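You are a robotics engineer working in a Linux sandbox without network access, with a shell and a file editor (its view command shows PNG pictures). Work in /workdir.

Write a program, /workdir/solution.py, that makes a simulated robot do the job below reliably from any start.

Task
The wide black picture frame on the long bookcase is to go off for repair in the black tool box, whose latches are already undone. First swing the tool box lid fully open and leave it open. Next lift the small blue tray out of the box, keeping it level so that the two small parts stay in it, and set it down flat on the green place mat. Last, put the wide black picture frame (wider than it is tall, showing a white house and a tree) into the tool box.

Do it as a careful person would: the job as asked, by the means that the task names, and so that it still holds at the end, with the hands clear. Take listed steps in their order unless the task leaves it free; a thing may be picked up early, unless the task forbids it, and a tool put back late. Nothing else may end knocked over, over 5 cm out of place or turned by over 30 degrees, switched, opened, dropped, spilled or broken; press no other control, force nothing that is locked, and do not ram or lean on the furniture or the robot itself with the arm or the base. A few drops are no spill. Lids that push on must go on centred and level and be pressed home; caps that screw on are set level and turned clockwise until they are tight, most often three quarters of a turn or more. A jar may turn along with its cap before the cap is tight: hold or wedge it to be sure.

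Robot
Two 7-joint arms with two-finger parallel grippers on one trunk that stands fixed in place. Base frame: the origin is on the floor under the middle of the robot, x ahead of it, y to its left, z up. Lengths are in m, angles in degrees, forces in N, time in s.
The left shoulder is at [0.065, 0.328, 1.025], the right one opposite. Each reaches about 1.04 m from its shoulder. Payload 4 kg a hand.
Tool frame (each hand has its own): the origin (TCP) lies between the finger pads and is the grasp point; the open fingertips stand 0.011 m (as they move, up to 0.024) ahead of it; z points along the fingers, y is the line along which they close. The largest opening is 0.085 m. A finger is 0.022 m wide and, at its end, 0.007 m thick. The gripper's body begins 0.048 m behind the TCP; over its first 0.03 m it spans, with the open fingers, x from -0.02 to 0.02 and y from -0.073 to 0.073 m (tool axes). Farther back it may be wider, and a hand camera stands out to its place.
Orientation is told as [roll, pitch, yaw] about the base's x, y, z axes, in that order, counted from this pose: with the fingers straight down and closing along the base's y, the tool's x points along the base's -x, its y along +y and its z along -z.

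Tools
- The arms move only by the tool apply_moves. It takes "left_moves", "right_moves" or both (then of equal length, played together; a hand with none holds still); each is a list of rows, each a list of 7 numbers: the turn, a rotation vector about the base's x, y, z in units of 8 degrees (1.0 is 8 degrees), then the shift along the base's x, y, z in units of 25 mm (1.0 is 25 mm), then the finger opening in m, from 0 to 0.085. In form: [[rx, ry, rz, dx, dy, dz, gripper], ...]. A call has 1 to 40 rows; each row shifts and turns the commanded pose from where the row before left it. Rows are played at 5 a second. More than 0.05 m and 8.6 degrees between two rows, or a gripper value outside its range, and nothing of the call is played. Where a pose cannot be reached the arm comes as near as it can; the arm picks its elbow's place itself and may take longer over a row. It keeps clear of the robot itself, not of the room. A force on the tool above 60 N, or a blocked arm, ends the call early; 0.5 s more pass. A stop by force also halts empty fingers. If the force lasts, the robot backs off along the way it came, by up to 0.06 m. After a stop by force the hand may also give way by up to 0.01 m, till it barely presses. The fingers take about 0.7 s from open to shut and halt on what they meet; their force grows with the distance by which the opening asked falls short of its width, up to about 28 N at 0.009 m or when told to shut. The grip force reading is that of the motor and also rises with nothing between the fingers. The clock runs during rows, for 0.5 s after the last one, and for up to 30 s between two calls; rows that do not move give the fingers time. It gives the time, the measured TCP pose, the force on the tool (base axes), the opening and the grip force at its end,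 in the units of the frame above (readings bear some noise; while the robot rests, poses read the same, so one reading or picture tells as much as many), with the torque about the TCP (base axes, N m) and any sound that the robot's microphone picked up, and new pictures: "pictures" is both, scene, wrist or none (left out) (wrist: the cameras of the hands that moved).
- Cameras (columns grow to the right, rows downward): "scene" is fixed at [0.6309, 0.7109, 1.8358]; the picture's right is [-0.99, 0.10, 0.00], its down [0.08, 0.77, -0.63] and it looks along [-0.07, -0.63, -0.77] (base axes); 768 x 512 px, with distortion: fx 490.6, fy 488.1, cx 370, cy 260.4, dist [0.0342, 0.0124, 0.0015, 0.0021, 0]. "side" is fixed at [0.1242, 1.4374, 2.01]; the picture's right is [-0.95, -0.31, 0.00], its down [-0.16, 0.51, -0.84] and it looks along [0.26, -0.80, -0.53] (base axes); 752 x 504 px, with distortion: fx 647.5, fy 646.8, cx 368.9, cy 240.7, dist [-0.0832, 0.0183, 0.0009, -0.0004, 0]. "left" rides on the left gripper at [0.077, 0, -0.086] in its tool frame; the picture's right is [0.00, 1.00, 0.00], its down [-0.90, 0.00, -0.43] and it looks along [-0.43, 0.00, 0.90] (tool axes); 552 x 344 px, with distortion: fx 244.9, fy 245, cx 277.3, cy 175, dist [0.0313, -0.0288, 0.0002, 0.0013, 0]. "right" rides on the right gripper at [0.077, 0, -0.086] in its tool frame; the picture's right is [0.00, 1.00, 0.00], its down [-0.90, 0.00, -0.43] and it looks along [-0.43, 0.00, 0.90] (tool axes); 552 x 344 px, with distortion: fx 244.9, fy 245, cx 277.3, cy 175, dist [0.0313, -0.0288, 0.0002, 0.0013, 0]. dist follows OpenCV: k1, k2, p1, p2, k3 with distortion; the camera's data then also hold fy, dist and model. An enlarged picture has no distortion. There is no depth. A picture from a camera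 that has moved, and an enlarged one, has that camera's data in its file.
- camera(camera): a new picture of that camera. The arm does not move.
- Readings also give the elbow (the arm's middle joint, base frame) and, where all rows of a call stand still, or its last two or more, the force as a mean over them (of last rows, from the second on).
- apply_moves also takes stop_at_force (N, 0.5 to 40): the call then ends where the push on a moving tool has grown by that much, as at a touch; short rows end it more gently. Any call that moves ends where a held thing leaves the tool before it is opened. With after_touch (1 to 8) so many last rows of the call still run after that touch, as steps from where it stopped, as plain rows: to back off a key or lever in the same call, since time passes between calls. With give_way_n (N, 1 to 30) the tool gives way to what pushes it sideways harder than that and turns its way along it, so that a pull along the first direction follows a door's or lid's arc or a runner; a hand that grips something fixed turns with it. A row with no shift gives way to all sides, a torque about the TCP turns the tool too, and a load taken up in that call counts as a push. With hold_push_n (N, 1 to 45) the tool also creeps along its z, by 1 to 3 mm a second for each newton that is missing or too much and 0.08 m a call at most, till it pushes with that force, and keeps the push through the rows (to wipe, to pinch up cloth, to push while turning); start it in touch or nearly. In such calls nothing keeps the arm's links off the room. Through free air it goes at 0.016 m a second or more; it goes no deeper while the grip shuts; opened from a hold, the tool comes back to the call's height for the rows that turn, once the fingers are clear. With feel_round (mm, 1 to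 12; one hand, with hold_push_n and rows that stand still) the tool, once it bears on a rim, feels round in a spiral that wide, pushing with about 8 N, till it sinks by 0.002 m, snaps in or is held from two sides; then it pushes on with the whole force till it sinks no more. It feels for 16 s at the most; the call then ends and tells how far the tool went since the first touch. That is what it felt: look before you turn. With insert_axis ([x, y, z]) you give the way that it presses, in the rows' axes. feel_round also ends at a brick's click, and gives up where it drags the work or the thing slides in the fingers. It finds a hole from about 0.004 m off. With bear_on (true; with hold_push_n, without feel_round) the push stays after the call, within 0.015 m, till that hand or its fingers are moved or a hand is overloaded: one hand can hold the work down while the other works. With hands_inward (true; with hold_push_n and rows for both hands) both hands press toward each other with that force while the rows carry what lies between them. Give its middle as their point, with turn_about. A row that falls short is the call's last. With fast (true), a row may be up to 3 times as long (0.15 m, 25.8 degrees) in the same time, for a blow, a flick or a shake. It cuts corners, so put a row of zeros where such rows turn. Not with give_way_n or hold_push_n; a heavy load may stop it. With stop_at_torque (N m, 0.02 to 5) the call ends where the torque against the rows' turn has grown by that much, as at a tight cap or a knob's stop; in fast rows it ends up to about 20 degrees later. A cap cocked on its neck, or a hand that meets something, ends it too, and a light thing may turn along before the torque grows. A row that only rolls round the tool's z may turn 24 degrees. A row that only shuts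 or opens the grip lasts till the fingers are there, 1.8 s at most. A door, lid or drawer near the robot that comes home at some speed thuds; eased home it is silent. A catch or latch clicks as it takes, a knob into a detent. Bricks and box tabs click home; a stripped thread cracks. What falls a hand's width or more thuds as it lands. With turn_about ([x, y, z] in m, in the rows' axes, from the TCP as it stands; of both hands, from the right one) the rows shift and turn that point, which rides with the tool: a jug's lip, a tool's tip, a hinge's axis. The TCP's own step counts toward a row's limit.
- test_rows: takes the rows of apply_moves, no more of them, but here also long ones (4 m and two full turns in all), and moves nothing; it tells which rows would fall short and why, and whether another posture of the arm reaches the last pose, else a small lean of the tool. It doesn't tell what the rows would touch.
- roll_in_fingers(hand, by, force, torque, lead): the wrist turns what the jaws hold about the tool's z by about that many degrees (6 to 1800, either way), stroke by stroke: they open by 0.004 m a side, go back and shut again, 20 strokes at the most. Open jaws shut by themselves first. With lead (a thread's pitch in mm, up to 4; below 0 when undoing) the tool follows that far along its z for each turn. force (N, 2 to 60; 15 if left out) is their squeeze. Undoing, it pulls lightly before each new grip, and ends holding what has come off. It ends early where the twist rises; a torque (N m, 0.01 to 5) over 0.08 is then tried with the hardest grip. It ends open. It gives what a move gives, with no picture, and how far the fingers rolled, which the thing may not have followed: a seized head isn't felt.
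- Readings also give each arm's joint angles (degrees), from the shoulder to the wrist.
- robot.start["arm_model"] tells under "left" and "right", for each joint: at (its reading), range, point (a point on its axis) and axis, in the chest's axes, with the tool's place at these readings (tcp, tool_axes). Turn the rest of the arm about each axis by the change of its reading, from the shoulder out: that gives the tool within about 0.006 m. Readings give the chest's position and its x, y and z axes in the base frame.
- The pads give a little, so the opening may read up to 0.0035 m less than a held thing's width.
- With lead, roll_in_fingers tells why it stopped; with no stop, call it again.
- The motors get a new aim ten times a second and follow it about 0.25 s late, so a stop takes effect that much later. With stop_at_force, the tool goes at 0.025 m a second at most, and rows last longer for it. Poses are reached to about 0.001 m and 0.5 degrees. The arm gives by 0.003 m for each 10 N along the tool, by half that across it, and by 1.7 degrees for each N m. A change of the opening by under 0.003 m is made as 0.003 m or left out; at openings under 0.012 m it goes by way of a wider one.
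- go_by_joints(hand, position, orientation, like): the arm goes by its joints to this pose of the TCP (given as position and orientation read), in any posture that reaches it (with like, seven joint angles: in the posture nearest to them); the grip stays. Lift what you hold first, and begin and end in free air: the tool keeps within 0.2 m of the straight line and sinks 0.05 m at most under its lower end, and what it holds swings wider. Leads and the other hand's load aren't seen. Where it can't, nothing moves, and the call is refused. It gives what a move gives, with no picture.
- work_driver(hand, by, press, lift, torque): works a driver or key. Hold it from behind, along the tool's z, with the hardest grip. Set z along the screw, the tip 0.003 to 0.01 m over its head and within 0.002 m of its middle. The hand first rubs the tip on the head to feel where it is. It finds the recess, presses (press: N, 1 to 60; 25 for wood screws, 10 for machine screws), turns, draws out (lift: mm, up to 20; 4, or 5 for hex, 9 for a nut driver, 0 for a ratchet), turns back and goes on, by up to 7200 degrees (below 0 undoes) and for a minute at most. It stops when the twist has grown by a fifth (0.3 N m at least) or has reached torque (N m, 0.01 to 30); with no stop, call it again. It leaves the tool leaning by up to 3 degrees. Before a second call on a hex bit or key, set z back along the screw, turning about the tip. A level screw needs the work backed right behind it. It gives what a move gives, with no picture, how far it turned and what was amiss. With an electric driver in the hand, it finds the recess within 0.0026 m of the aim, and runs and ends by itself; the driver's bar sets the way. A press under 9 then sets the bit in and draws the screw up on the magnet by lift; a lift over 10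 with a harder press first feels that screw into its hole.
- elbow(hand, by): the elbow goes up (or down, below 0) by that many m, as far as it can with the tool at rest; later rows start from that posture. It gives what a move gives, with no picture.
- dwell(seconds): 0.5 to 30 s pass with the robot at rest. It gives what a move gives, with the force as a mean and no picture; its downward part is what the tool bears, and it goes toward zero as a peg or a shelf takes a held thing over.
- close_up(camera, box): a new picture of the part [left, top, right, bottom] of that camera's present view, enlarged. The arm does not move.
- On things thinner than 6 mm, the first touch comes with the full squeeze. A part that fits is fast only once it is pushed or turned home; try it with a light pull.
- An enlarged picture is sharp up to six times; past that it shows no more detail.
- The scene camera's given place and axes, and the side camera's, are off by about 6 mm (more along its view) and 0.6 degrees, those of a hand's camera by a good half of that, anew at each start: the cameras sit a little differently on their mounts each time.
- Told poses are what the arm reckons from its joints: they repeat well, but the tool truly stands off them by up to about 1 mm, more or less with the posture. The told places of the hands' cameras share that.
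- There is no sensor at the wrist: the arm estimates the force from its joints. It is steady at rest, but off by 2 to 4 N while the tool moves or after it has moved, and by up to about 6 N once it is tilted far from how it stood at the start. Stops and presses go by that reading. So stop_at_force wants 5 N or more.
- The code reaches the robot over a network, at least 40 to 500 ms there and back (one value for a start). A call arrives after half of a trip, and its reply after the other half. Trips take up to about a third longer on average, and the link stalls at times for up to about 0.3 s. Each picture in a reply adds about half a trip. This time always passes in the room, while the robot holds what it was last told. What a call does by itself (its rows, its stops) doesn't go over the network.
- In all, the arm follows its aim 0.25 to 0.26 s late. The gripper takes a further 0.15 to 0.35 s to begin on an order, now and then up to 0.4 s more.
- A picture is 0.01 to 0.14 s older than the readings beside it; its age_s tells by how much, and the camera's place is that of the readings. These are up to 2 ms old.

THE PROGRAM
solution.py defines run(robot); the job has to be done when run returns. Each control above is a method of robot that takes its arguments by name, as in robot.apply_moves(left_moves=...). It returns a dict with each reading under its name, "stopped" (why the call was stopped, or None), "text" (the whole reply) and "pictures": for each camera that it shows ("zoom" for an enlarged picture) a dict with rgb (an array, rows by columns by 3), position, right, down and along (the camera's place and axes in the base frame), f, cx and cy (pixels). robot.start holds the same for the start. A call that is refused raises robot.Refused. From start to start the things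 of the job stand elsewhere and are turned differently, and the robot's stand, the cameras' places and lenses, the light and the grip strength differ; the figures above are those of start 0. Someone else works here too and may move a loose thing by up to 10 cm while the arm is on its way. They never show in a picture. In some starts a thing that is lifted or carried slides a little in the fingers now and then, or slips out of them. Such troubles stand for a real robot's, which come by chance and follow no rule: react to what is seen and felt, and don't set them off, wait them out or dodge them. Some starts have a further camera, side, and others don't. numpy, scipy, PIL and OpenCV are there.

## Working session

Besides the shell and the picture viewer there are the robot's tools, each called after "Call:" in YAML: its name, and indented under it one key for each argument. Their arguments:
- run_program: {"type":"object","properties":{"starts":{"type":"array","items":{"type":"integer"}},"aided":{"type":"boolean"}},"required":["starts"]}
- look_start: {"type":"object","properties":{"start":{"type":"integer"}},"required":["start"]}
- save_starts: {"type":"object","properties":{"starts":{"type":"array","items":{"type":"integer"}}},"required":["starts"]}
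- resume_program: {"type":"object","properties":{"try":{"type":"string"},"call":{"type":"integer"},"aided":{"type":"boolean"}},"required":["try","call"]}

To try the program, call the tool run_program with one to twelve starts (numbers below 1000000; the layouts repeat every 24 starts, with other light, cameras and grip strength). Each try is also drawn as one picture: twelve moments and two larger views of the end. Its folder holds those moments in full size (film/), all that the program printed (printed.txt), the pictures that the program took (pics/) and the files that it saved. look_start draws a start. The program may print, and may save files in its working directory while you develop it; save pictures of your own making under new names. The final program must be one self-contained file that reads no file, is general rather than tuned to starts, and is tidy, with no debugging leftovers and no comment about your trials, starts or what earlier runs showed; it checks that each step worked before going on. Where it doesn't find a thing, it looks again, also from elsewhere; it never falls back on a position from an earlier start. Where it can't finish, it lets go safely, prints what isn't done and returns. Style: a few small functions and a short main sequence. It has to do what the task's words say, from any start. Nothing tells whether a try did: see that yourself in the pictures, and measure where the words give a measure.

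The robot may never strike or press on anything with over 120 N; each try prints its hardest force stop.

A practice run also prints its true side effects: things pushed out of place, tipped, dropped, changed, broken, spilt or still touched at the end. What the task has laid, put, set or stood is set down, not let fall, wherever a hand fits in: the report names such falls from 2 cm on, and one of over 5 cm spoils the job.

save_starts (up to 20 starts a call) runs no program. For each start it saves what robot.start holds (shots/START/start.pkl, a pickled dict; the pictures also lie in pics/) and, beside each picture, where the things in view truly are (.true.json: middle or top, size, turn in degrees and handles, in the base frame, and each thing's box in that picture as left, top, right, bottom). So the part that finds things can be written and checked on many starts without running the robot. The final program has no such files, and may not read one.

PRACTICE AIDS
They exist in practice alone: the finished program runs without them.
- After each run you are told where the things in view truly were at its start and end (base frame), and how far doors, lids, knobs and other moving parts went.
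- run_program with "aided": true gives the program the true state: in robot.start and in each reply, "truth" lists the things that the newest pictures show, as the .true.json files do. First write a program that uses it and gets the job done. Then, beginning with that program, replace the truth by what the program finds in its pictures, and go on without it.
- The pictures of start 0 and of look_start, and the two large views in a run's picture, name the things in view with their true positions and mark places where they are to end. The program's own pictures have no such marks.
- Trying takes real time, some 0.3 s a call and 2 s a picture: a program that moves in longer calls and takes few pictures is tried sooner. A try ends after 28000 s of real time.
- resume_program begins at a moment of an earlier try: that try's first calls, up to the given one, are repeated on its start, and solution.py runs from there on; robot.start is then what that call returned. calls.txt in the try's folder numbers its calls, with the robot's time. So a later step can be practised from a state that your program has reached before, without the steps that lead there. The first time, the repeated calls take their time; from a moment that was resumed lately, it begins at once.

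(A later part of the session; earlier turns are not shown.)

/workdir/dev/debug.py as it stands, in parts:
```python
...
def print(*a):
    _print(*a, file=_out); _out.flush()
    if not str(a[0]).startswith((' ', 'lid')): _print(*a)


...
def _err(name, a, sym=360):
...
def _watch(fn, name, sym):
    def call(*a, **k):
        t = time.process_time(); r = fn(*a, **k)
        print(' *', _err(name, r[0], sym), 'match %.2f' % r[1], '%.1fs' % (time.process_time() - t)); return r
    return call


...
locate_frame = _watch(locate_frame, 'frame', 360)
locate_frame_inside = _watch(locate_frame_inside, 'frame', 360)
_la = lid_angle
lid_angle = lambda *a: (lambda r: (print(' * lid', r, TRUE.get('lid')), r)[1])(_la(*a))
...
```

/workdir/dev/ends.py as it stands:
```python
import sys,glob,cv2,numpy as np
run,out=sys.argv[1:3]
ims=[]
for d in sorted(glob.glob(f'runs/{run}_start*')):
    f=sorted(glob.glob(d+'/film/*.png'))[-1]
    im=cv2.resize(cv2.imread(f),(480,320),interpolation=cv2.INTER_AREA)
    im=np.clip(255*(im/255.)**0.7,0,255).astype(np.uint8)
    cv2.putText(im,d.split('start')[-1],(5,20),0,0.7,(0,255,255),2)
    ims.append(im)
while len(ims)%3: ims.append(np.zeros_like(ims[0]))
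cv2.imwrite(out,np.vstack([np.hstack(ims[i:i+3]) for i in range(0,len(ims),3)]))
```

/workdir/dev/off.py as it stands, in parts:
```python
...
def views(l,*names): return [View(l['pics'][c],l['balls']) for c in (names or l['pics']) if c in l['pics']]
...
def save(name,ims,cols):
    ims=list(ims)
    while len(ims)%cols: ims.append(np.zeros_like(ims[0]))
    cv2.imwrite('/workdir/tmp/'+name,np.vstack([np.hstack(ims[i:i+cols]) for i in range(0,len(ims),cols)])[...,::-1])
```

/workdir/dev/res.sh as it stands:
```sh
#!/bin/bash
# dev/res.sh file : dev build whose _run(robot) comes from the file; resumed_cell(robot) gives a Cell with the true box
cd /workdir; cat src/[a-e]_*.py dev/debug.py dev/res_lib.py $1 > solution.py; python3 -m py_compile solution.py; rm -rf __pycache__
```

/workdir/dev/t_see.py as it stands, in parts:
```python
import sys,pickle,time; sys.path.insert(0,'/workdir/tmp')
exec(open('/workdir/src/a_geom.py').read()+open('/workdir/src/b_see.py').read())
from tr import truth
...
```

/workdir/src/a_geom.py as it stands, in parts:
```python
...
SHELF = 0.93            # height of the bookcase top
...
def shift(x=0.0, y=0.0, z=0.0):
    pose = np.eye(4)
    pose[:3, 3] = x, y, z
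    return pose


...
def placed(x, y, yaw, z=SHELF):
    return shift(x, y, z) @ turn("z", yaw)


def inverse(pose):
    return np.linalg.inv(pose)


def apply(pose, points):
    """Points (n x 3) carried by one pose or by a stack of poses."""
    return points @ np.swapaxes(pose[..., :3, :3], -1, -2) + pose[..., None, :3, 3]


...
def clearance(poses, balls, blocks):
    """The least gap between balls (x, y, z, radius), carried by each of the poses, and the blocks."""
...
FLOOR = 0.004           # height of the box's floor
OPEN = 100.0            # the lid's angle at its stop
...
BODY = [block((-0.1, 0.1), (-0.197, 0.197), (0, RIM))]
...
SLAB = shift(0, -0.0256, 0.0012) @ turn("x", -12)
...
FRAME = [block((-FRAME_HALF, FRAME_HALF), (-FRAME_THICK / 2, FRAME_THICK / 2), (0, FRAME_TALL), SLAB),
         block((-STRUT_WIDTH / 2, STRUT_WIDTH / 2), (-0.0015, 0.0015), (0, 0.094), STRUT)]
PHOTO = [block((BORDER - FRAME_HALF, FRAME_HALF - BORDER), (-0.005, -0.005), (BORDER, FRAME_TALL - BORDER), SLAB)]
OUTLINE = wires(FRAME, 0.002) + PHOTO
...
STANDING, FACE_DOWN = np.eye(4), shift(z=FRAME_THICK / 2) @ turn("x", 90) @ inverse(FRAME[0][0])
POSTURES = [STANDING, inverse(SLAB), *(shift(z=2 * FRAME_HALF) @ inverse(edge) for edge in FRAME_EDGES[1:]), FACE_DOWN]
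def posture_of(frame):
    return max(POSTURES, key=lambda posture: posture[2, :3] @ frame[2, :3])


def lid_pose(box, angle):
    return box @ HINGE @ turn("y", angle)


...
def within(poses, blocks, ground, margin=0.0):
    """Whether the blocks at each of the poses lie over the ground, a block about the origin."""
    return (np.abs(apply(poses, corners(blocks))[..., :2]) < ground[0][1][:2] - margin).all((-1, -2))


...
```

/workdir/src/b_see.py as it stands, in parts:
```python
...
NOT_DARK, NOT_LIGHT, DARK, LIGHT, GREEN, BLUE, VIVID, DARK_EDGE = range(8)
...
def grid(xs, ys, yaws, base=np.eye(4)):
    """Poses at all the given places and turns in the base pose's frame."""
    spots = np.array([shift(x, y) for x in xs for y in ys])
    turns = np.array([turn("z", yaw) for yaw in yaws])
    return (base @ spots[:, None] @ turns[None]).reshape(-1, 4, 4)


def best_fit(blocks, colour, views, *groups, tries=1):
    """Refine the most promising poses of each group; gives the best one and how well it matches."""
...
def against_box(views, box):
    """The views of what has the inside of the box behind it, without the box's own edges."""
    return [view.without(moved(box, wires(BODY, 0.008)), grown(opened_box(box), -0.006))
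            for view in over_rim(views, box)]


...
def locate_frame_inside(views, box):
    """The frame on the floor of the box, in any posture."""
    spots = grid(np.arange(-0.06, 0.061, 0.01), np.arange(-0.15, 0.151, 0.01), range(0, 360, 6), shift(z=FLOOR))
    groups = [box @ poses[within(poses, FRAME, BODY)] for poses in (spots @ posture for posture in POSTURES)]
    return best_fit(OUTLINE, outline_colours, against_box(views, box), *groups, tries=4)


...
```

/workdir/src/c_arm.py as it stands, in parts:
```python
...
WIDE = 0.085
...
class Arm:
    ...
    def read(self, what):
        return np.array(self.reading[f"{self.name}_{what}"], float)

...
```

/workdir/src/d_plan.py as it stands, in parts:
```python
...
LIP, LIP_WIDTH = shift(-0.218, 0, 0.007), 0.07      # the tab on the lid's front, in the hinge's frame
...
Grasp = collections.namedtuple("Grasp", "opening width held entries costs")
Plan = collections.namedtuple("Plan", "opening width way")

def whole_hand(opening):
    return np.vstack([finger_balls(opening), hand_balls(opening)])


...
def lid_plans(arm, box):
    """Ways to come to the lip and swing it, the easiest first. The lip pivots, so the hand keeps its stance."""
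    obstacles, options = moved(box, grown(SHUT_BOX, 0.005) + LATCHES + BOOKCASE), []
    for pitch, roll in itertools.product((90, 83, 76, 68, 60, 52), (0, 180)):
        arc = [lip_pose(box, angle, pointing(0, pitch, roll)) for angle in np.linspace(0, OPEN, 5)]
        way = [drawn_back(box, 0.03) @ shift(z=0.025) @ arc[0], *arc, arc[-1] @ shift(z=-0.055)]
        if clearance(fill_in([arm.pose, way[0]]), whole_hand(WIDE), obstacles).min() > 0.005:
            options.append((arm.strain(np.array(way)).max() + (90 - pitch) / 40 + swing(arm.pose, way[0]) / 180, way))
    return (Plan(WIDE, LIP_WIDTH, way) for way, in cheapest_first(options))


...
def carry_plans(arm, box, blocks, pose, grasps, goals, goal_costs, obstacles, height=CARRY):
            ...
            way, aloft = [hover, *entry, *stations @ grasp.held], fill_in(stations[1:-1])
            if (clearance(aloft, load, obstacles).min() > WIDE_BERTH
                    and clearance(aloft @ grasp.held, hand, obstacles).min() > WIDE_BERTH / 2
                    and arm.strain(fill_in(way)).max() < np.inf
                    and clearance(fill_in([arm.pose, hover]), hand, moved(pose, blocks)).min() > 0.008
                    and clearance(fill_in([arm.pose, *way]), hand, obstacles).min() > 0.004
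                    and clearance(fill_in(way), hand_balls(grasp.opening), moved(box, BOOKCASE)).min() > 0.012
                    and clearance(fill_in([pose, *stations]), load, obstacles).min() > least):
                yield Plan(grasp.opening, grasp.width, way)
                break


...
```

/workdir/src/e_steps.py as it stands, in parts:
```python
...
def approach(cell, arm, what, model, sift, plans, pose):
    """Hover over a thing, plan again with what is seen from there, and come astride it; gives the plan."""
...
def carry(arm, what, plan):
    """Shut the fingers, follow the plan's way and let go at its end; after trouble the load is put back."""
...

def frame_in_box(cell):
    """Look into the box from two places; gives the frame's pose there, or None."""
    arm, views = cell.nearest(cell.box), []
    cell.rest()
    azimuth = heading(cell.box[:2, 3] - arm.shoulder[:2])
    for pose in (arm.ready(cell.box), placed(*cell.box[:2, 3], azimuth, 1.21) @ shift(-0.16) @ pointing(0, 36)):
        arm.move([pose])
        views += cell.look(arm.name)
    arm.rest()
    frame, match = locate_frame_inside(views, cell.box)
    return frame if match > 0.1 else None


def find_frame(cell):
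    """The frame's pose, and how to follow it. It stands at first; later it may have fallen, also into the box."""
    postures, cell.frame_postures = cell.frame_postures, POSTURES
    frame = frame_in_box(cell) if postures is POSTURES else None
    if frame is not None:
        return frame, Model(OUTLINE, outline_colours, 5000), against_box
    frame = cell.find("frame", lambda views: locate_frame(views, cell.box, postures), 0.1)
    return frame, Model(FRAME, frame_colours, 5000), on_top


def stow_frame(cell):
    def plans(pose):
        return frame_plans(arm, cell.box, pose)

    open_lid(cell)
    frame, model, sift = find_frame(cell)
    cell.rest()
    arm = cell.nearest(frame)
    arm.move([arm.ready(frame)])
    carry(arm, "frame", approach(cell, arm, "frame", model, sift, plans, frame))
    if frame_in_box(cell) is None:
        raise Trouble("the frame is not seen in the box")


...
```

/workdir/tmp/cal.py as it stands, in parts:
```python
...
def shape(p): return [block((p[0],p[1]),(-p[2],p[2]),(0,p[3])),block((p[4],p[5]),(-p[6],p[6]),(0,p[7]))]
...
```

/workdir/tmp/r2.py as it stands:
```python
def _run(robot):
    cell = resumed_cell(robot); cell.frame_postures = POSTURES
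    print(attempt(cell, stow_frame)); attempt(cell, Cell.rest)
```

```bash
cd /workdir; python3 dev/ends.py 032 tmp/n2.png; ls runs/032_start169/pics | grep png | tr '\n' ' ' | cut -c1-1500; sed -n 105,135p runs/032_start169/calls.txt; cat dev/off.py; cat tmp/m3.py
```

```text
000_left.png 000_right.png 000_scene.png 000_side.png 007_scene.png 008_right.png 009_left.png 010_side.png 013_scene.png 014_right.png 015_left.png 016_side.png 020_scene.png 021_right.png 022_side.png 046_scene.png 047_right.png 048_left.png 049_side.png 050_scene.png 051_right.png 052_left.png 053_side.png 054_scene.png 055_right.png 056_left.png 057_side.png 059_scene.png 060_right.png 061_left.png 062_side.png 063_left.png 067_scene.png 068_right.png 069_left.png 070_side.png 071_left.png 076_left.png 092_scene.png 093_right.png 094_left.png 095_side.png 098_left.png 099_scene.png 100_right.png 101_left.png 102_side.png 103_scene.png 104_right.png 105_left.png 106_side.png 111_scene.png 112_right.png 113_left.png 114_side.png 118_right.png 134_left.png 136_left.png 142_scene.png 143_right.png 144_left.png 145_side.png 147_left.png 149_left.png 155_scene.png 156_right.png 157_left.png 158_side.png 162_scene.png 163_right.png 164_left.png 165_side.png 173_scene.png 174_right.png 175_left.png 176_side.png 182_scene.png 183_right.png 184_left.png 185_side.png 187_left.png 189_left.png 194_scene.png 195_right.png 196_left.png 197_side.png 201_scene.png 202_right.png 203_left.png 204_side.png 212_scene.png 213_right.png 214_left.png 215_side.png 221_scene.png 222_right.png 223_left.png 224_side.png 226_left.png 228_left.png 233_scene.png 234_right.png 235_left.png 236_side.png 240_scene.png 241_right.png 242_left.png 243_side.png 251_scene.png 252_right.png 253_left.png 254_si
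105 197.8 s apply_moves
106 199.3 s apply_moves
107 201.2 s apply_moves
108 203.2 s apply_moves
109 206.6 s apply_moves
110 207.9 s apply_moves
111 210.6 s go_by_joints
112 212.4 s apply_moves
113 212.8 s camera
114 214.7 s apply_moves
115 214.9 s camera
116 217.0 s apply_moves
117 218.8 s apply_moves
118 219.8 s apply_moves
119 221.5 s go_by_joints
120 230.7 s camera
121 231.3 s camera
122 231.7 s camera
123 232.1 s camera
124 235.3 s apply_moves
125 235.5 s camera
126 237.4 s apply_moves
127 237.7 s camera
128 239.8 s apply_moves
129 241.5 s apply_moves
130 242.5 s apply_moves
131 244.3 s go_by_joints
132 253.0 s camera
133 253.6 s camera
134 254.0 s camera
135 254.4 s camera
"""offline harness: load logs, rebuild views"""
import sys,pickle,time,glob,os
exec(''.join(open(f).read() for f in sorted(glob.glob('/workdir/src/[a-e]_*.py'))))
np.set_printoptions(suppress=True,precision=1,linewidth=220)
def true_poses(things,o=None):
    o={} if o is None else o
    for t in things or []:
        if t['name']=='tool box lid':
            a=heading(t['axis'])-90; o['box']=placed(t['pivot'][0],t['pivot'][1],a)@shift(-0.106); o['lid']=t['now']
        if t['name']=='cork place mat': o['mat']=placed(*t['centre'][:2],t['yaw']+90)
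        if t['name']=='label dish': o['tray']=placed(*t['centre'][:2],t['yaw']+90,t['foot_top_z'][0]); o['tray_t']=t
        if t['name']=='picture frame' and abs(t['size'][0]-0.172)<.002: o['frame']=placed(*t['centre'][:2],t['yaw'],t['foot_top_z'][0]) if t['tilt']<60 else placed(*t['centre'][:2],t['yaw'])@shift(0,-0.01)@FACE_DOWN; o['frame_t']=t
    return o
def err(a,b,sym=360):
    d=heading(a[:2,0])-heading(b[:2,0]); return np.r_[(a[:2,3]-b[:2,3])*1000,(d+sym/2)%sym-sym/2]
class Fake:
    def __init__(s,st): s.start=st
def looks(run):
    """list of dicts: n, pics{name:picture}, arms, truth"""
    L=pickle.load(open(f'{run}/log.pkl','rb')); arms=[Arm(Fake(L[0][2]),h) for h in HANDS]; T=true_poses(L[0][2].get('truth')); out=[]; prev=None
    for n,(name,k,r) in enumerate(L):
        true_poses(r.get('truth'),T)
        if 'left_position' in r:
            for a in arms: a.reading=r
        if name=='camera':
            if prev!='camera' or k['camera'] in out[-1]['pics']: out.append(dict(n=n,pics={},arms=[copy.copy(a) for a in arms],balls=np.vstack([a.balls() for a in arms])))
            out[-1]['pics'].update(r['pictures']); out[-1]['T']=dict(T)
        prev=name
    return out
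def views(l,*names): return [View(l['pics'][c],l['balls']) for c in (names or l['pics']) if c in l['pics']]
def undist(p):
    K=np.array([[p['f'],0,p['cx']],[0,p.get('fy',p['f']),p['cy']],[0,0,1.]]); return cv2.undistort(p['rgb'],K,np.array(p.get('dist',np.zeros(5)),float))
def draw(im,v,blocks,col):
    for b in blocks:
        c=apply(inverse(v.pose),corners([b]))
        px=c[:,:2]/np.maximum(c[:,2:],0.005)*v.lens[[0,1],[0,1]]+v.lens[:2,2]
        for i in range(8):
            for j in (1,2,4):
                if not i&j and c[i,2]>0.02 and c[i|j,2]>0.02: cv2.line(im,tuple((px[i]*16).round().astype(int).tolist()),tuple((px[i|j]*16).round().astype(int).tolist()),col,1,cv2.LINE_AA,4)
def panel(l,c,layer=None,shapes=(),w=552,g=0.7):
    v=View(l['pics'][c],l['balls']); im=(255*(undist(l['pics'][c])/255.)**g).astype(np.uint8)
    if layer is not None: im=np.repeat((127+127*v.maps[layer]*cv2.resize(np.uint8(v.valid),v.maps.shape[:0:-1],interpolation=0)).astype(np.uint8)[...,None],3,2)
    im=np.ascontiguousarray(im)
    for b,col in shapes: draw(im,v,b,col)
    return cv2.resize(im,(w,int(w*0.65)),interpolation=cv2.INTER_AREA)
def save(name,ims,cols):
    ims=list(ims)
    while len(ims)%cols: ims.append(np.zeros_like(ims[0]))
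    cv2.imwrite('/workdir/tmp/'+name,np.vstack([np.hstack(ims[i:i+cols]) for i in range(0,len(ims),cols)])[...,::-1])
exec(open('/workdir/dev/off.py').read())
P=pickle.load(open('/workdir/tmp/m_peek.pkl','rb'))
def show(t,p,m):
    k=[P is posture_of(p) for P in POSTURES].index(True); c=apply(p,np.array([[0,0,0.072]]))[0]
    return '->%d err %s %.2f'%(k,((c-t['centre'])*1000).round(),m)
for r,a,l in P[int(sys.argv[1])::2]:
    box=l['T']['box']@shift(0.002,-0.002); t=l['T']['frame_t']; inside=abs((inverse(box)@shift(*t['centre']))[1,3])<0.2
    print('IN ' if inside else 'out',r,l['n'],show(t,*locate_frame_inside(views(a)+views(l),box)),flush=True)
```

View /workdir/tmp/n2.png

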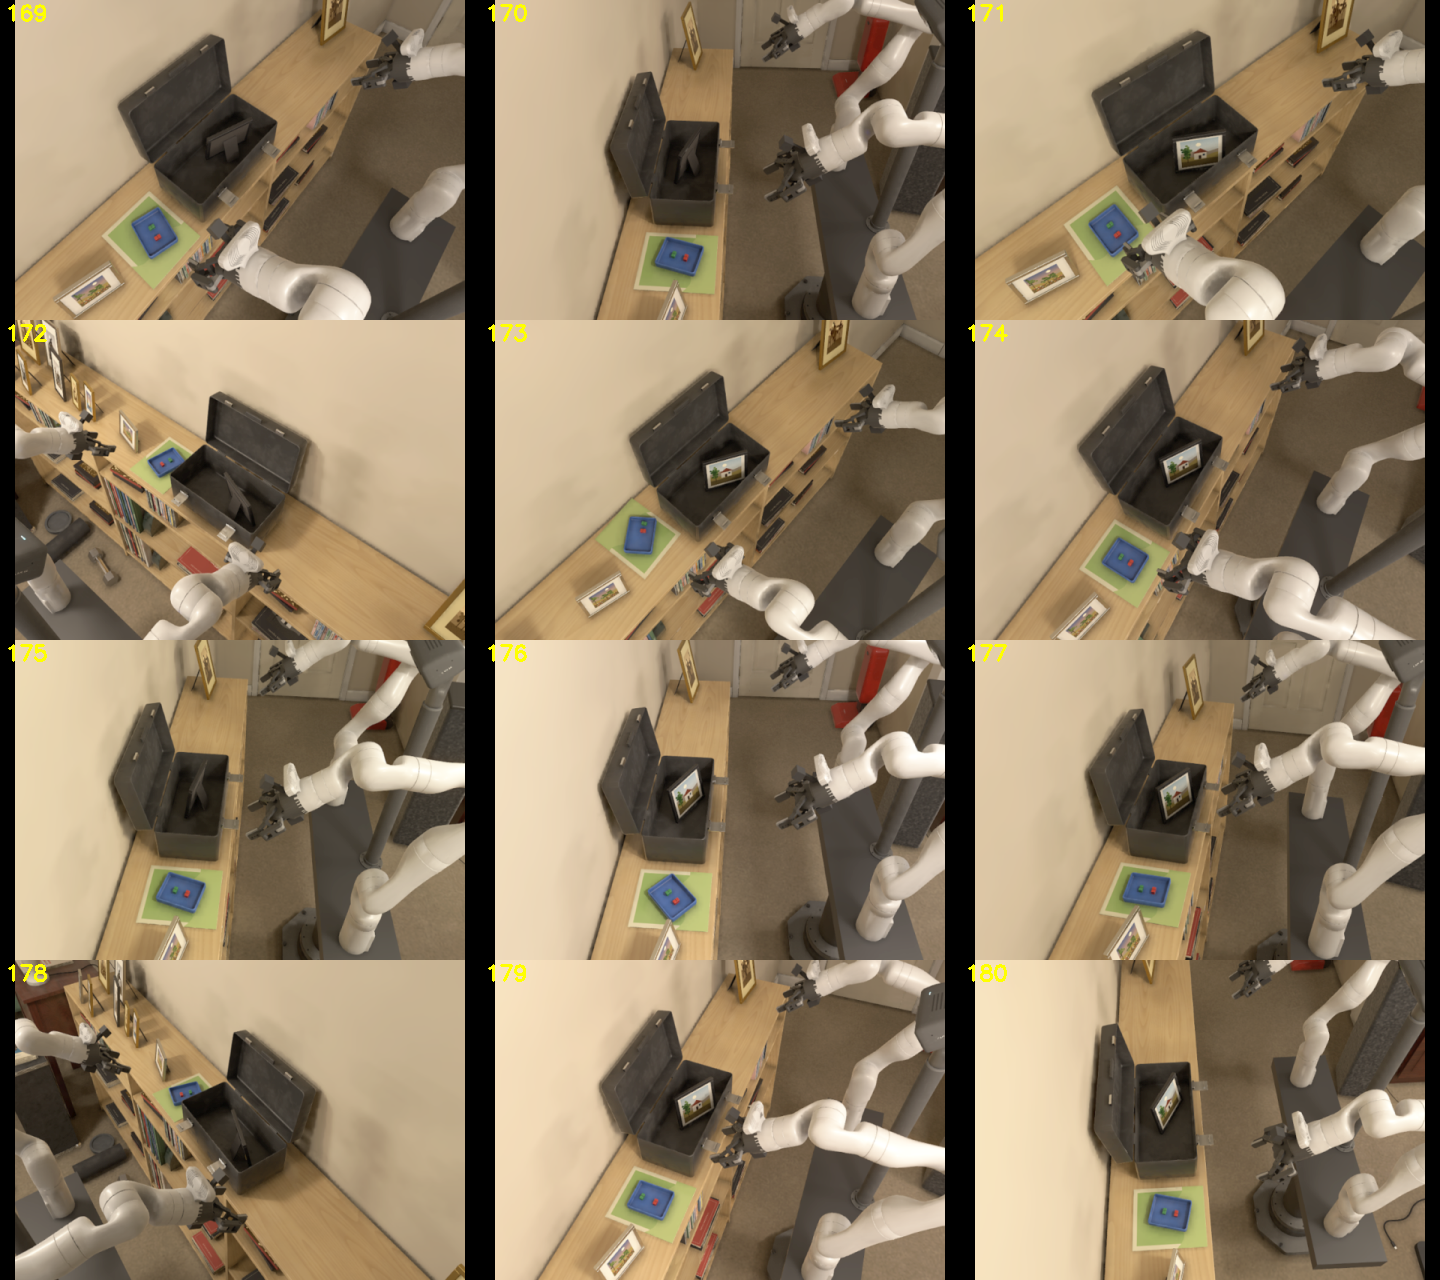

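```bash
cd /workdir; cp solution.py old/solution_24of24.py; cat runs/032_start169/pics/134_left.json; python3 - <<'E'
import cv2,numpy as np
ims=[]
for f in ['032_start169/pics/134_left','032_start169/pics/136_left']:
    im=cv2.imread(f'runs/{f}.png'); ims.append(np.clip(255*(im/255.)**0.5,0,255).astype(np.uint8))
cv2.imwrite('tmp/n3.png',cv2.resize(np.hstack(ims),None,fx=1.4,fy=1.4))
E
```

```text
{"position": [0.3657, 0.171, 1.374], "right": [-0.4565, -0.8897, -0.0005], "down": [-0.7956, 0.4085, -0.4474], "along": [0.3983, -0.2039, -0.8943], "f": 244.9, "cx": 277.3, "cy": 175.0, "fy": 245.0, "dist": [0.0313, -0.0288, 0.0002, 0.0013, 0], "model": "radial", "age_s": 0.047}
```

View /workdir/tmp/n3.png

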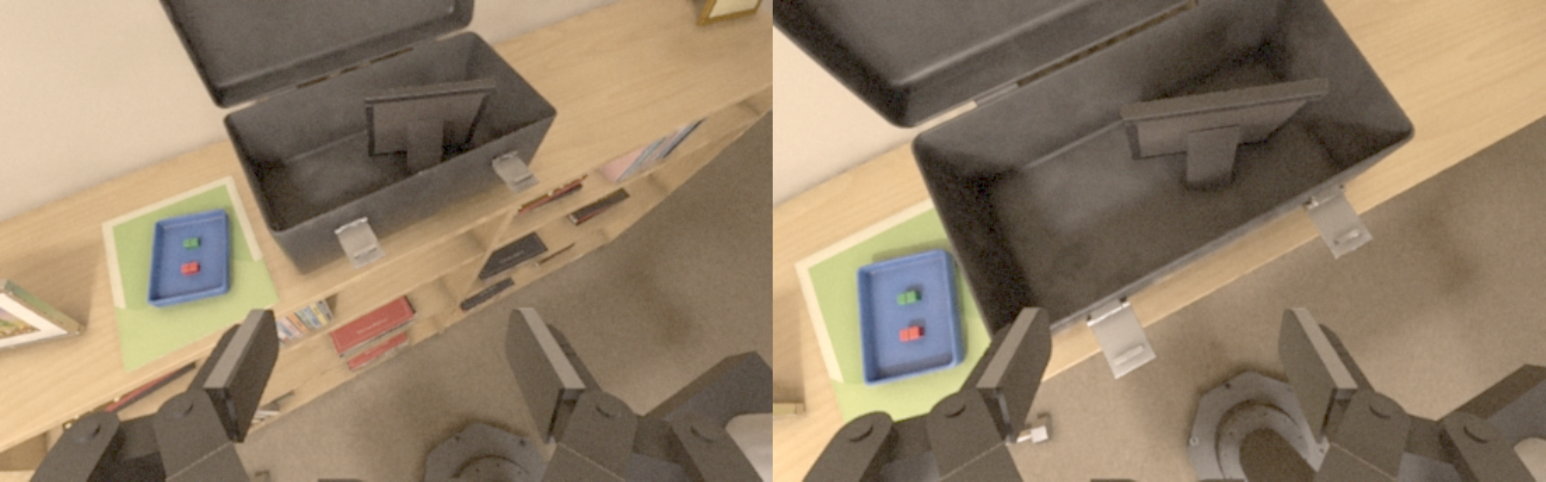

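```bash
cd /workdir && cat > tmp/n_data.py <<'E'
exec(open('/workdir/dev/off.py').read())
import json
from PIL import Image
TRUTH={157:((0.631,0.011,-90),(0.631,-0.04,-120)),158:((0.681,0.011,-90),(0.677,-0.048,-121)),159:((0.63,0.061,-90),(0.63,0.007,-120)),160:((0.682,0.009,-90),(0.68,-0.044,-121)),
161:((0.633,0.06,-90),(0.626,0.002,-120)),162:((0.632,0.01,-90),(0.628,-0.051,69)),163:((0.682,0.059,-91),(0.68,0.002,69)),164:((0.487,-0.475,-135),(0.502,-0.456,45)),
165:((0.637,0.057,-90),(0.632,0.001,-121)),166:((0.681,0.061,-89),(0.68,0.003,71)),167:((0.683,0.058,-90),(0.682,0.004,69)),168:((0.681,0.01,-90),(0.68,-0.049,69)),
169:((0.684,0.009,-90),(0.684,-0.048,71)),170:((0.681,0.01,-90),(0.681,-0.047,71)),171:((0.632,0.008,-91),(0.628,-0.019,-122)),172:((0.681,0.009,-90),(0.683,-0.043,70)),
173:((0.682,0.009,-90),(0.68,-0.045,-120)),174:((0.631,0.01,-90),(0.631,-0.045,-120)),175:((0.632,0.009,-90),(0.63,-0.046,79)),176:((0.737,0.059,-91),(0.732,0.003,-122)),
177:((0.631,0.059,-90),(0.628,0.003,-121)),178:((0.683,0.059,-91),(0.683,0.009,69)),179:((0.636,0.061,-91),(0.633,0.008,-122)),180:((0.683,0.008,-90),(0.681,-0.048,-120))}
def load(f):
    p=json.load(open(f[:-4]+'.json')); p['rgb']=np.array(Image.open(f).convert('RGB'))
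    cam=shift(*p['position']); cam[:3,:3]=np.transpose([p['right'],p['down'],p['along']])
    m=shift(0.077,0,-0.086); m[:3,:3]=np.transpose([[0,1,0],[-0.9,0,-0.43],[-0.43,0,0.9]])
    tool=cam@inverse(m); b=whole_hand(0.085); b[:,:3]=apply(tool,b[:,:3])
    return dict(pics={'c':p},balls=b,n=int(os.path.basename(f)[:3]))
out=[]
for d in sorted(glob.glob('/workdir/runs/03[12]_start*')):
    s=int(d[-3:]); fs={int(os.path.basename(f)[:3]):f for f in glob.glob(d+'/pics/*.png')}
    pairs=[n for n in sorted(fs) if n+2 in fs and n-1 not in fs and n+1 not in fs and n+3 not in fs and fs[n][-8:]==fs[n+2][-8:]]
    print(s,pairs)
    for n in pairs:
        a,l=load(fs[n]),load(fs[n+2]); (bx,by,byaw),(fx,fy,fyaw)=TRUTH[s]
        inside = s==169 or n==pairs[-1]
        l['T']=dict(box=placed(bx,by,byaw+90),frame=placed(fx,fy,fyaw,SHELF+FLOOR),frame_t=dict(centre=[fx,fy,1.006] if inside else [0.6,-0.4,1]))
        out.append((str(s),a,l))
pickle.dump(out,open('/workdir/tmp/n_peek.pkl','wb'))
E
python3 tmp/n_data.py; sed 's/m_peek/n_peek/' tmp/m3.py > tmp/n4.py; (OMP_NUM_THREADS=1 python3 tmp/n4.py 0 > tmp/n4a.txt & OMP_NUM_THREADS=1 python3 tmp/n4.py 1 > tmp/n4b.txt; wait); sort tmp/n4a.txt tmp/n4b.txt
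```

```text
157 []
158 [143]
159 []
160 [134]
161 [147]
162 [140]
163 [140]
164 [144]
165 [138]
166 [141]
167 [140]
168 [144]
169 [134, 147, 187, 226, 265, 303, 339]
170 [141]
171 [137]
172 []
173 [173]
174 [140]
175 [134, 171]
176 [138]
177 [144]
178 [140]
179 [181]
180 [132]
IN  158 145 ->1 err [ 10. -10.   3.] 0.54
IN  160 136 ->1 err [ 7. -6.  3.] 0.56
IN  161 149 ->1 err [12. -4.  3.] 0.49
IN  162 142 ->3 err [ 86. -48.  14.] -0.26
IN  163 142 ->0 err [-0.  2.  0.] 0.18
IN  164 146 ->0 err [-1. -0.  0.] 0.22
IN  165 140 ->1 err [  6. -12.   3.] 0.51
IN  166 143 ->0 err [-5.  4.  0.] 0.11
IN  167 142 ->0 err [1. 2. 0.] 0.22
IN  168 146 ->0 err [ 3. -2.  0.] 0.20
IN  169 136 ->0 err [-8.  2.  0.] 0.09
IN  169 149 ->0 err [-8.  1.  0.] 0.08
IN  169 189 ->0 err [ 4. -6.  0.] 0.01
IN  169 228 ->0 err [ 4. -5.  0.] 0.01
IN  169 267 ->0 err [ 4. -5.  0.] -0.00
IN  169 305 ->0 err [-9.  0.  0.] 0.11
IN  169 341 ->0 err [-9.  2.  0.] 0.08
IN  170 143 ->0 err [-3.  2.  0.] 0.17
IN  171 139 ->1 err [ 8. -7.  3.] 0.54
IN  173 175 ->1 err [  9. -10.   3.] 0.52
IN  174 142 ->1 err [ 7. -7.  3.] 0.51
IN  175 173 ->0 err [ 5. -4.  0.] 0.22
IN  176 140 ->1 err [ 7. -9.  3.] 0.61
IN  177 146 ->1 err [10. -4.  3.] 0.53
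IN  178 142 ->0 err [ 4. -0.  0.] 0.18
IN  179 183 ->1 err [13. -7.  3.] 0.53
IN  180 134 ->1 err [-1. -1.  3.] 0.47
out 175 136 ->2 err [ 84. 515.  20.] -0.17
```

```bash
cd /workdir && time (OMP_NUM_THREADS=1 python3 tmp/m3.py 0 > tmp/n5a.txt & OMP_NUM_THREADS=1 python3 tmp/m3.py 1 > tmp/n5b.txt; wait); sort tmp/n5a.txt tmp/n5b.txt | awk '{print $1,$2,$3,$4,$NF}' | awk '$1=="out" || $NF<0.3' | column -c 200
cat > tmp/n6.py <<'E'
exec(open('/workdir/dev/off.py').read())
P=pickle.load(open('/workdir/tmp/n_peek.pkl','rb'))
ims=[]
for r,a,l in P:
    if (r,l['n']) in (('169',136),('175',136)):
        for x in (a,l):
            v=against_box(views(x),l['T']['box'])[0]
            im=np.repeat((127+127*v.maps[DARK_EDGE]*cv2.resize(np.uint8(v.valid),v.maps.shape[:0:-1],interpolation=0)).astype(np.uint8)[...,None],3,2).copy()
            ims.append(cv2.resize(im,None,fx=1.3,fy=1.3))
save('n6.png',ims,2)
E
python3 tmp/n6.py
```

```text
real	3m1.290s
user	5m41.943s
sys	0m4.079s
bash: column: command not found
```

View /workdir/tmp/n6.png

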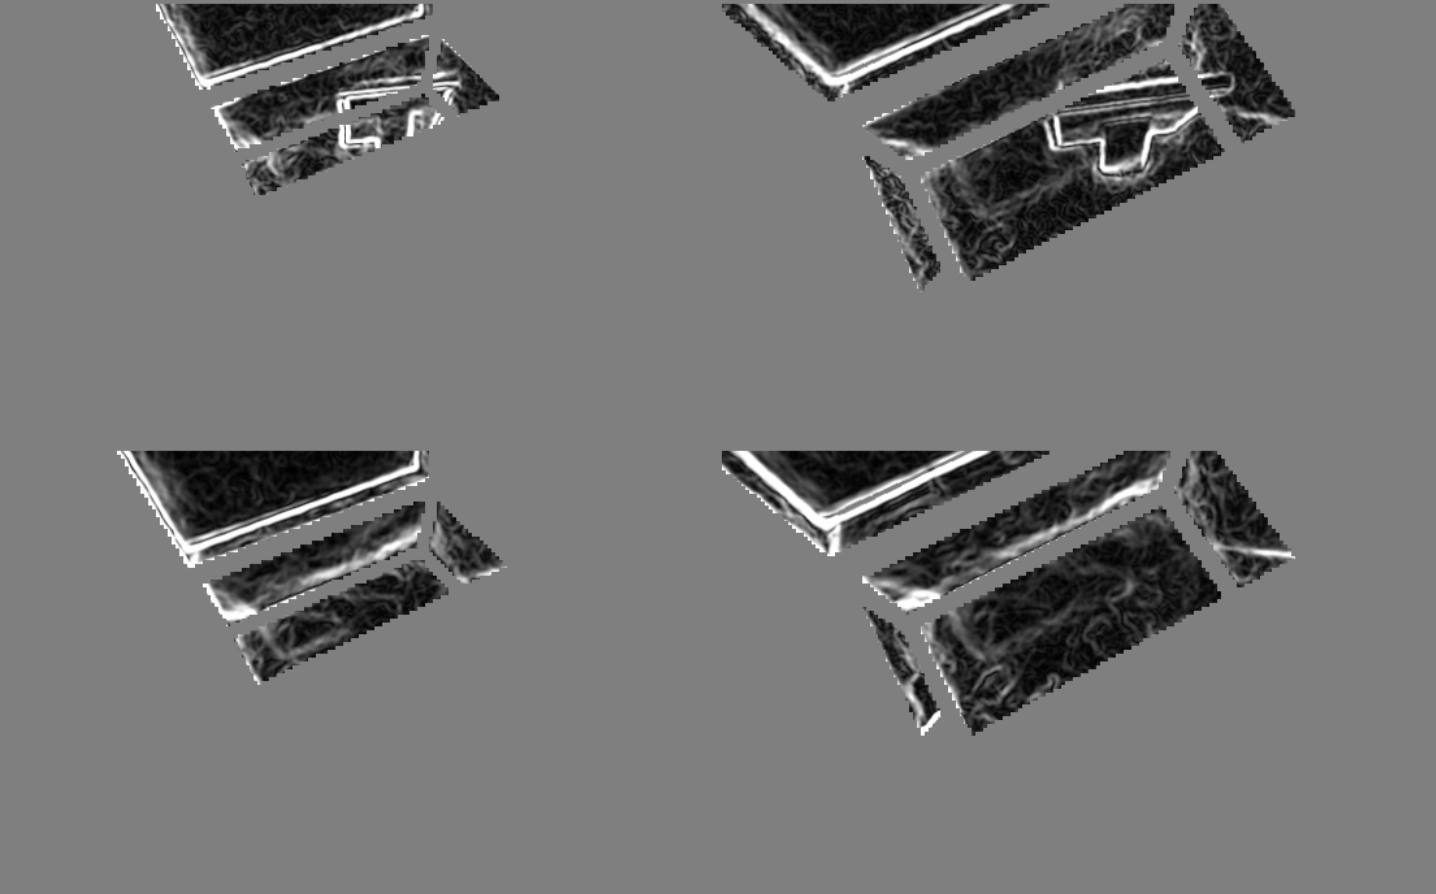

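```bash
cd /workdir && sort tmp/n5a.txt tmp/n5b.txt | awk '{print $1,$2,$3,$4,$NF}' | awk '$1=="out" || $NF<0.3' | paste - - - ; cat > tmp/n7.py <<'E'
exec(open('/workdir/dev/off.py').read())
P=pickle.load(open('/workdir/tmp/m_peek.pkl','rb'))+[x for x in pickle.load(open('/workdir/tmp/n_peek.pkl','rb')) if x[0] in ('162','163','166','169','170','175','178','158')]
def outline_colours(points, normals):
    spots = np.array([shift(*point) for point in points + 0.003 * normals])
    ball=np.zeros((1,4))
    outer = clearance(spots, ball, FRAME) > 0.004
    (middle, half), = PHOTO
    photo = (np.abs(apply(inverse(middle), points)) < half + 1e-6).all(1)
    return np.where(photo & (normals @ SLAB[:3, 1] < 0), LIGHT, np.where(outer & ~photo, DARK_EDGE, NOT_LIGHT))
def show(t,p,m):
    k=[P is posture_of(p) for P in POSTURES].index(True); c=apply(p,np.array([[0,0,0.072]]))[0]
    return '->%d err %s %.2f'%(k,((c-t['centre'])*1000).round(),m)
for r,a,l in P[int(sys.argv[1])::2]:
    box=l['T']['box']@shift(0.002,-0.002); t=l['T']['frame_t']; inside=abs((inverse(box)@shift(*t['centre']))[1,3])<0.2 and r!='162'
    print('IN ' if inside else 'out',r,l['n'],show(t,*locate_frame_inside(views(a)+views(l),box)),flush=True)
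E
(OMP_NUM_THREADS=1 python3 tmp/n7.py 0 > tmp/n7a.txt & OMP_NUM_THREADS=1 python3 tmp/n7.py 1 > tmp/n7b.txt; wait); echo; sort tmp/n7a.txt tmp/n7b.txt | sed 's#runs/##; s#/workdir/##' | paste - -
```

```text
IN 024_start140 215 ->0 0.18	IN 024_start145 114 ->0 0.18	IN 024_start151 145 ->0 0.18
IN 024_start154 236 ->0 0.23	out 024_start134 126 ->3 -0.19	out 024_start134 153 ->2 -0.16
out 024_start134 187 ->3 0.00	out 024_start134 221 ->3 -0.16	out 024_start134 99 ->2 -0.14
out 024_start140 125 ->3 -0.21	out 024_start140 150 ->3 -0.12	out 024_start140 167 ->2 -0.20
out 024_start140 184 ->3 -0.29	out 024_start149 99 ->2 -0.08	out 024_start154 102 ->3 -0.03
out 024_start154 129 ->3 -0.03	out 024_start154 168 ->3 -0.03	out 024_start154 202 ->3 -0.04

IN  024_start134 254 ->1 err [ 7. -4.  3.] 0.47	IN  024_start135 153 ->1 err [13. -7.  3.] 0.52
IN  024_start136 122 ->0 err [ 4. -0.  0.] 0.51	IN  024_start137 122 ->1 err [ 8. -3.  3.] 0.49
IN  024_start140 215 ->0 err [ 3. -0.  0.] 0.22	IN  024_start145 114 ->0 err [-6.  2.  0.] 0.19
IN  024_start147 119 ->1 err [ 5. -6.  3.] 0.44	IN  024_start149 132 ->1 err [ 11. -16.   3.] 0.47
IN  024_start151 145 ->0 err [13.  1.  0.] 0.25	IN  024_start154 236 ->0 err [-2. -3.  0.] 0.28
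IN  024_start156 117 ->1 err [ 8. -7.  3.] 0.42	IN  158 145 ->1 err [11. -6.  3.] 0.48
IN  163 142 ->0 err [-0.  2.  0.] 0.25	IN  166 143 ->0 err [-5.  5.  0.] 0.14
IN  169 136 ->0 err [-9.  2.  0.] 0.12	IN  169 149 ->0 err [-9.  2.  0.] 0.12
IN  169 189 ->0 err [-10.   2.   0.] 0.11	IN  169 228 ->0 err [ 4. -5.  0.] 0.08
IN  169 267 ->0 err [-10.   2.   0.] 0.11	IN  169 305 ->0 err [-9.  1.  0.] 0.14
IN  169 341 ->0 err [-9.  3.  0.] 0.11	IN  170 143 ->4 err [ 12. -55. -56.] 0.04
IN  175 173 ->1 err [4. 1. 3.] 0.18	IN  178 142 ->0 err [3. 0. 0.] 0.21
out 024_start134 126 ->3 err [ 39. 499.  18.] -0.14	out 024_start134 153 ->4 err [ -2. 458. -52.] -0.20
out 024_start134 187 ->3 err [-20. 516.  18.] -0.03	out 024_start134 221 ->3 err [ -8. 517.  18.] -0.01
out 024_start134 99 ->3 err [-16. 518.  18.] 0.01	out 024_start140 125 ->2 err [394. 368.  18.] -0.22
out 024_start140 150 ->3 err [414. 469.  18.] -0.13	out 024_start140 167 ->3 err [399. 465.  18.] -0.12
out 024_start140 184 ->2 err [427. 403.  18.] -0.15	out 024_start149 99 ->2 err [  3. 549.  18.] 0.02
out 024_start154 102 ->3 err [ 40. 526.  18.] -0.10	out 024_start154 129 ->3 err [ -1. 527.  18.] 0.02
out 024_start154 168 ->2 err [ 47. 498.  16.] -0.13	out 024_start154 202 ->3 err [-22. 558.  16.] 0.03
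out 162 142 ->2 err [ 47. -89.  14.] -0.18	out 175 136 ->3 err [ 39. 581.  20.] 0.08
```

```bash
cd /workdir && cat > tmp/n8.py <<'E'
exec(open('/workdir/dev/off.py').read())
P=pickle.load(open('/workdir/tmp/m_peek.pkl','rb'))+[x for x in pickle.load(open('/workdir/tmp/n_peek.pkl','rb')) if x[0] in ('162','163','166','169','170','175','178','158')]
def standing(views, box):
    spots = grid(np.arange(-0.06, 0.061, 0.01), np.arange(-0.15, 0.151, 0.01), range(0, 360, 6), shift(z=FLOOR))
    return best_fit(OUTLINE, outline_colours, against_box(views, box), box @ spots[within(spots, FRAME, BODY)], tries=4)
for r,a,l in P[int(sys.argv[1])::2]:
    box=l['T']['box']@shift(0.002,-0.002); t=l['T']['frame_t']; inside=abs((inverse(box)@shift(*t['centre']))[1,3])<0.2 and r!='162'
    V=views(a)+views(l)
    p,m=standing(V,box)
    exp=[l['T']['frame']] if inside else [box@placed(0,-0.056,y,FLOOR) for y in (70,-120)]
    e=max(best_fit(OUTLINE, outline_colours, against_box(V, box), grid((-.02,-.01,0,.01,.02),(-.02,-.01,0,.01,.02),(-6,0,6),x@shift(0.004,0.003)),tries=2)[1] for x in exp)
    print('IN ' if inside else 'out',r[-3:],l['n'],'%.2f'%m,'%.2f'%e,flush=True)
E
(OMP_NUM_THREADS=1 python3 tmp/n8.py 0 > tmp/n8a.txt & OMP_NUM_THREADS=1 python3 tmp/n8.py 1 > tmp/n8b.txt; wait); echo; sort tmp/n8a.txt tmp/n8b.txt | paste - - - -
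```

```text
IN  134 254 0.45 0.45	IN  135 153 0.50 0.50	IN  136 122 0.52 0.52	IN  137 122 0.46 0.46
IN  140 215 0.18 0.18	IN  145 114 0.18 0.17	IN  147 119 0.40 0.40	IN  149 132 0.47 0.47
IN  151 145 0.18 0.18	IN  154 236 0.23 0.23	IN  156 117 0.39 0.39	IN  158 145 0.48 0.48
IN  163 142 0.18 0.18	IN  166 143 0.11 0.11	IN  169 136 0.09 0.09	IN  169 149 0.08 0.08
IN  169 189 0.01 0.01	IN  169 228 0.01 0.00	IN  169 267 -0.00 0.08	IN  169 305 0.11 0.11
IN  169 341 0.08 0.08	IN  170 143 0.17 0.16	IN  175 173 0.22 0.23	IN  178 142 0.18 0.18
out 134 126 -0.14 -0.40	out 134 153 -0.12 -0.40	out 134 187 -0.11 -0.39	out 134 221 -0.09 -0.40
out 134 99 -0.12 -0.40	out 140 125 -0.35 -0.40	out 140 150 -0.36 -0.40	out 140 167 -0.23 -0.40
out 140 184 -0.34 -0.39	out 149 99 -0.05 -0.39	out 154 102 -0.19 -0.40	out 154 129 -0.17 -0.40
out 154 168 -0.17 -0.40	out 154 202 -0.17 -0.40	out 162 142 -0.38 -0.40	out 175 136 -0.29 -0.38
```

```bash
cd /workdir && python3 - <<'E'
def sub(p,old,new):
    s=open(p).read(); assert s.count(old)==1,(p,old); open(p,'w').write(s.replace(old,new))
sub('src/b_see.py','''    """The frame on the floor of the box, in any posture."""
    spots = grid(np.arange(-0.06, 0.061, 0.01), np.arange(-0.15, 0.151, 0.01), range(0, 360, 6), shift(z=FLOOR))
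    groups = [box @ poses[within(poses, FRAME, BODY)] for poses in (spots @ posture for posture in POSTURES)]
    return best_fit(OUTLINE, outline_colours, against_box(views, box), *groups, tries=4)
''','''    """The frame's pose on the floor of the box, in any posture, or None."""
    spots = grid(np.arange(-0.06, 0.061, 0.01), np.arange(-0.15, 0.151, 0.01), range(0, 360, 6), shift(z=FLOOR))
    groups = [box @ poses[within(poses, FRAME, BODY)] for poses in (spots @ posture for posture in POSTURES)]
    pose, match = best_fit(OUTLINE, outline_colours, against_box(views, box), *groups, tries=4)
    return pose if match > 0.1 else None


def frame_shows_at(views, box, pose):
    """Whether the frame shows at about this pose in the box; that takes less evidence than a search does."""
    steps, origin = np.arange(-0.02, 0.021, 0.01), shift(*pose[:3, 3])
    poses = grid(steps, steps, (-6, 0, 6), origin) @ inverse(origin) @ pose
    return (within(inverse(box) @ pose, FRAME, BODY)
            and best_fit(OUTLINE, outline_colours, against_box(views, box), poses, tries=2)[1] > -0.15)
''')
sub('src/d_plan.py','''Plan = collections.namedtuple("Plan", "opening width way")''','''Plan = collections.namedtuple("Plan", "opening width way goal")''')
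sub('src/d_plan.py','''Plan(WIDE, LIP_WIDTH, way) for''','''Plan(WIDE, LIP_WIDTH, way, lid_pose(box, OPEN)) for''')
sub('src/d_plan.py','''Plan(grasp.opening, grasp.width, way)''','''Plan(grasp.opening, grasp.width, way, goal)''')
sub('src/e_steps.py','''def frame_in_box(cell):
    """Look into the box from two places; gives the frame's pose there, or None."""
''','''def look_into_box(cell):
    """Views of the box's inside from two places."""
''')
sub('src/e_steps.py','''    frame, match = locate_frame_inside(views, cell.box)
    return frame if match > 0.1 else None
''','''    return views
''')
sub('src/e_steps.py','''    frame = frame_in_box(cell) if postures is POSTURES else None
''','''    frame = locate_frame_inside(look_into_box(cell), cell.box) if postures is POSTURES else None
''')
sub('src/e_steps.py','''    carry(arm, "frame", approach(cell, arm, "frame", model, sift, plans, frame))
    if frame_in_box(cell) is None:
''','''    plan = approach(cell, arm, "frame", model, sift, plans, frame)
    carry(arm, "frame", plan)
    views = look_into_box(cell)
    if not frame_shows_at(views, cell.box, plan.goal) and locate_frame_inside(views, cell.box) is None:
''')
sub('dev/debug.py','''locate_frame_inside = _watch(locate_frame_inside, 'frame', 360)
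''','''_lfi = locate_frame_inside
locate_frame_inside = lambda *a: (lambda r: (print(' * inside', r is not None and _err('frame', r)), r)[1])(_lfi(*a))
_fsa = frame_shows_at
frame_shows_at = lambda *a: (lambda r: (print(' * shows at', _err('frame', a[2]), r), r)[1])(_fsa(*a))
''')
E
cat > tmp/n9.py <<'E'
exec(open('/workdir/dev/off.py').read())
P=pickle.load(open('/workdir/tmp/m_peek.pkl','rb'))+pickle.load(open('/workdir/tmp/n_peek.pkl','rb'))
rng=np.random.default_rng(int(sys.argv[1]))
for r,a,l in P[int(sys.argv[1])::2]:
    box=l['T']['box']@shift(0.002,-0.002); t=l['T']['frame_t']; inside=abs((inverse(box)@shift(*t['centre']))[1,3])<0.2 and r!='162'
    V=views(a)+views(l)
    if inside: exp=[l['T']['frame']@placed(*rng.uniform(-.012,.012,2),rng.uniform(-5,5),0) for _ in range(3)]+[box@placed(-.04,-.38,0,0)]
    else: exp=[box@placed(0,y,yaw,FLOOR)@p for y,yaw,p in ((-.056,70,STANDING),(-.056,-120,STANDING),(0,90,STANDING),(0,-90,FACE_DOWN),(0.028,0,POSTURES[2]),(0,90,POSTURES[3]))]
    print('IN ' if inside else 'out',r[-3:],l['n'],''.join('Y' if frame_shows_at(V,box,x) else '-' for x in exp),flush=True)
E
(OMP_NUM_THREADS=1 python3 tmp/n9.py 0 > tmp/n9a.txt & OMP_NUM_THREADS=1 python3 tmp/n9.py 1 > tmp/n9b.txt; wait); echo; sort tmp/n9a.txt tmp/n9b.txt | paste - - - - -; awk 'length>120{print FILENAME": "FNR": "length}' src/*.py
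```

```text
IN  134 254 YYY-	IN  135 153 YYY-	IN  136 122 YYY-	IN  137 122 YYY-	IN  140 215 YYY-
IN  145 114 YYY-	IN  147 119 YYY-	IN  149 132 YYY-	IN  151 145 YYY-	IN  154 236 YYY-
IN  156 117 YYY-	IN  158 145 YYY-	IN  160 136 YYY-	IN  161 149 YYY-	IN  163 142 YYY-
IN  164 146 YYY-	IN  165 140 YYY-	IN  166 143 YYY-	IN  167 142 YYY-	IN  168 146 YYY-
IN  169 136 YYY-	IN  169 149 YYY-	IN  169 189 YYY-	IN  169 228 YYY-	IN  169 267 YYY-
IN  169 305 YYY-	IN  169 341 YYY-	IN  170 143 YYY-	IN  171 139 YYY-	IN  173 175 YYY-
IN  174 142 YYY-	IN  175 173 YYY-	IN  176 140 YYY-	IN  177 146 YYY-	IN  178 142 YYY-
IN  179 183 YYY-	IN  180 134 YYY-	out 134 126 ------	out 134 153 ------	out 134 187 ------
out 134 221 ------	out 134 99 ------	out 140 125 ------	out 140 150 ------	out 140 167 ------
out 140 184 ------	out 149 99 ------	out 154 102 ------	out 154 129 ------	out 154 168 ------
out 154 202 ------	out 162 142 ------	out 175 136 ------		
```

```bash
cd /workdir && cat dev/res_lib.py; dev/res.sh tmp/r2.py; wc -l solution.py; ls -d runs/023_start12*
```

```text
def resumed_cell(robot):
    robot.start = dict(robot.start)
    robot.start.setdefault('arm_model', {h: {'point': [0, [0.065, y, 0]]} for h, y in (('left', .328), ('right', -.328))})
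    names = []
    for c in ('scene', 'right', 'left', 'side'):
        try: robot.camera(camera=c); names.append(c)
        except robot.Refused: pass
    robot.start['pictures'] = dict.fromkeys(names)
    cell = Cell(robot); cell.box = TRUE['box'] @ shift(0.002, 0.002)
    for a in cell.arms: a.opening = min(WIDE, max(float(a.read('opening')), 0))
    return cell
1140 solution.py
runs/023_start120
runs/023_start121
runs/023_start122
runs/023_start123
runs/023_start124
runs/023_start125
runs/023_start126
runs/023_start127
runs/023_start128
```

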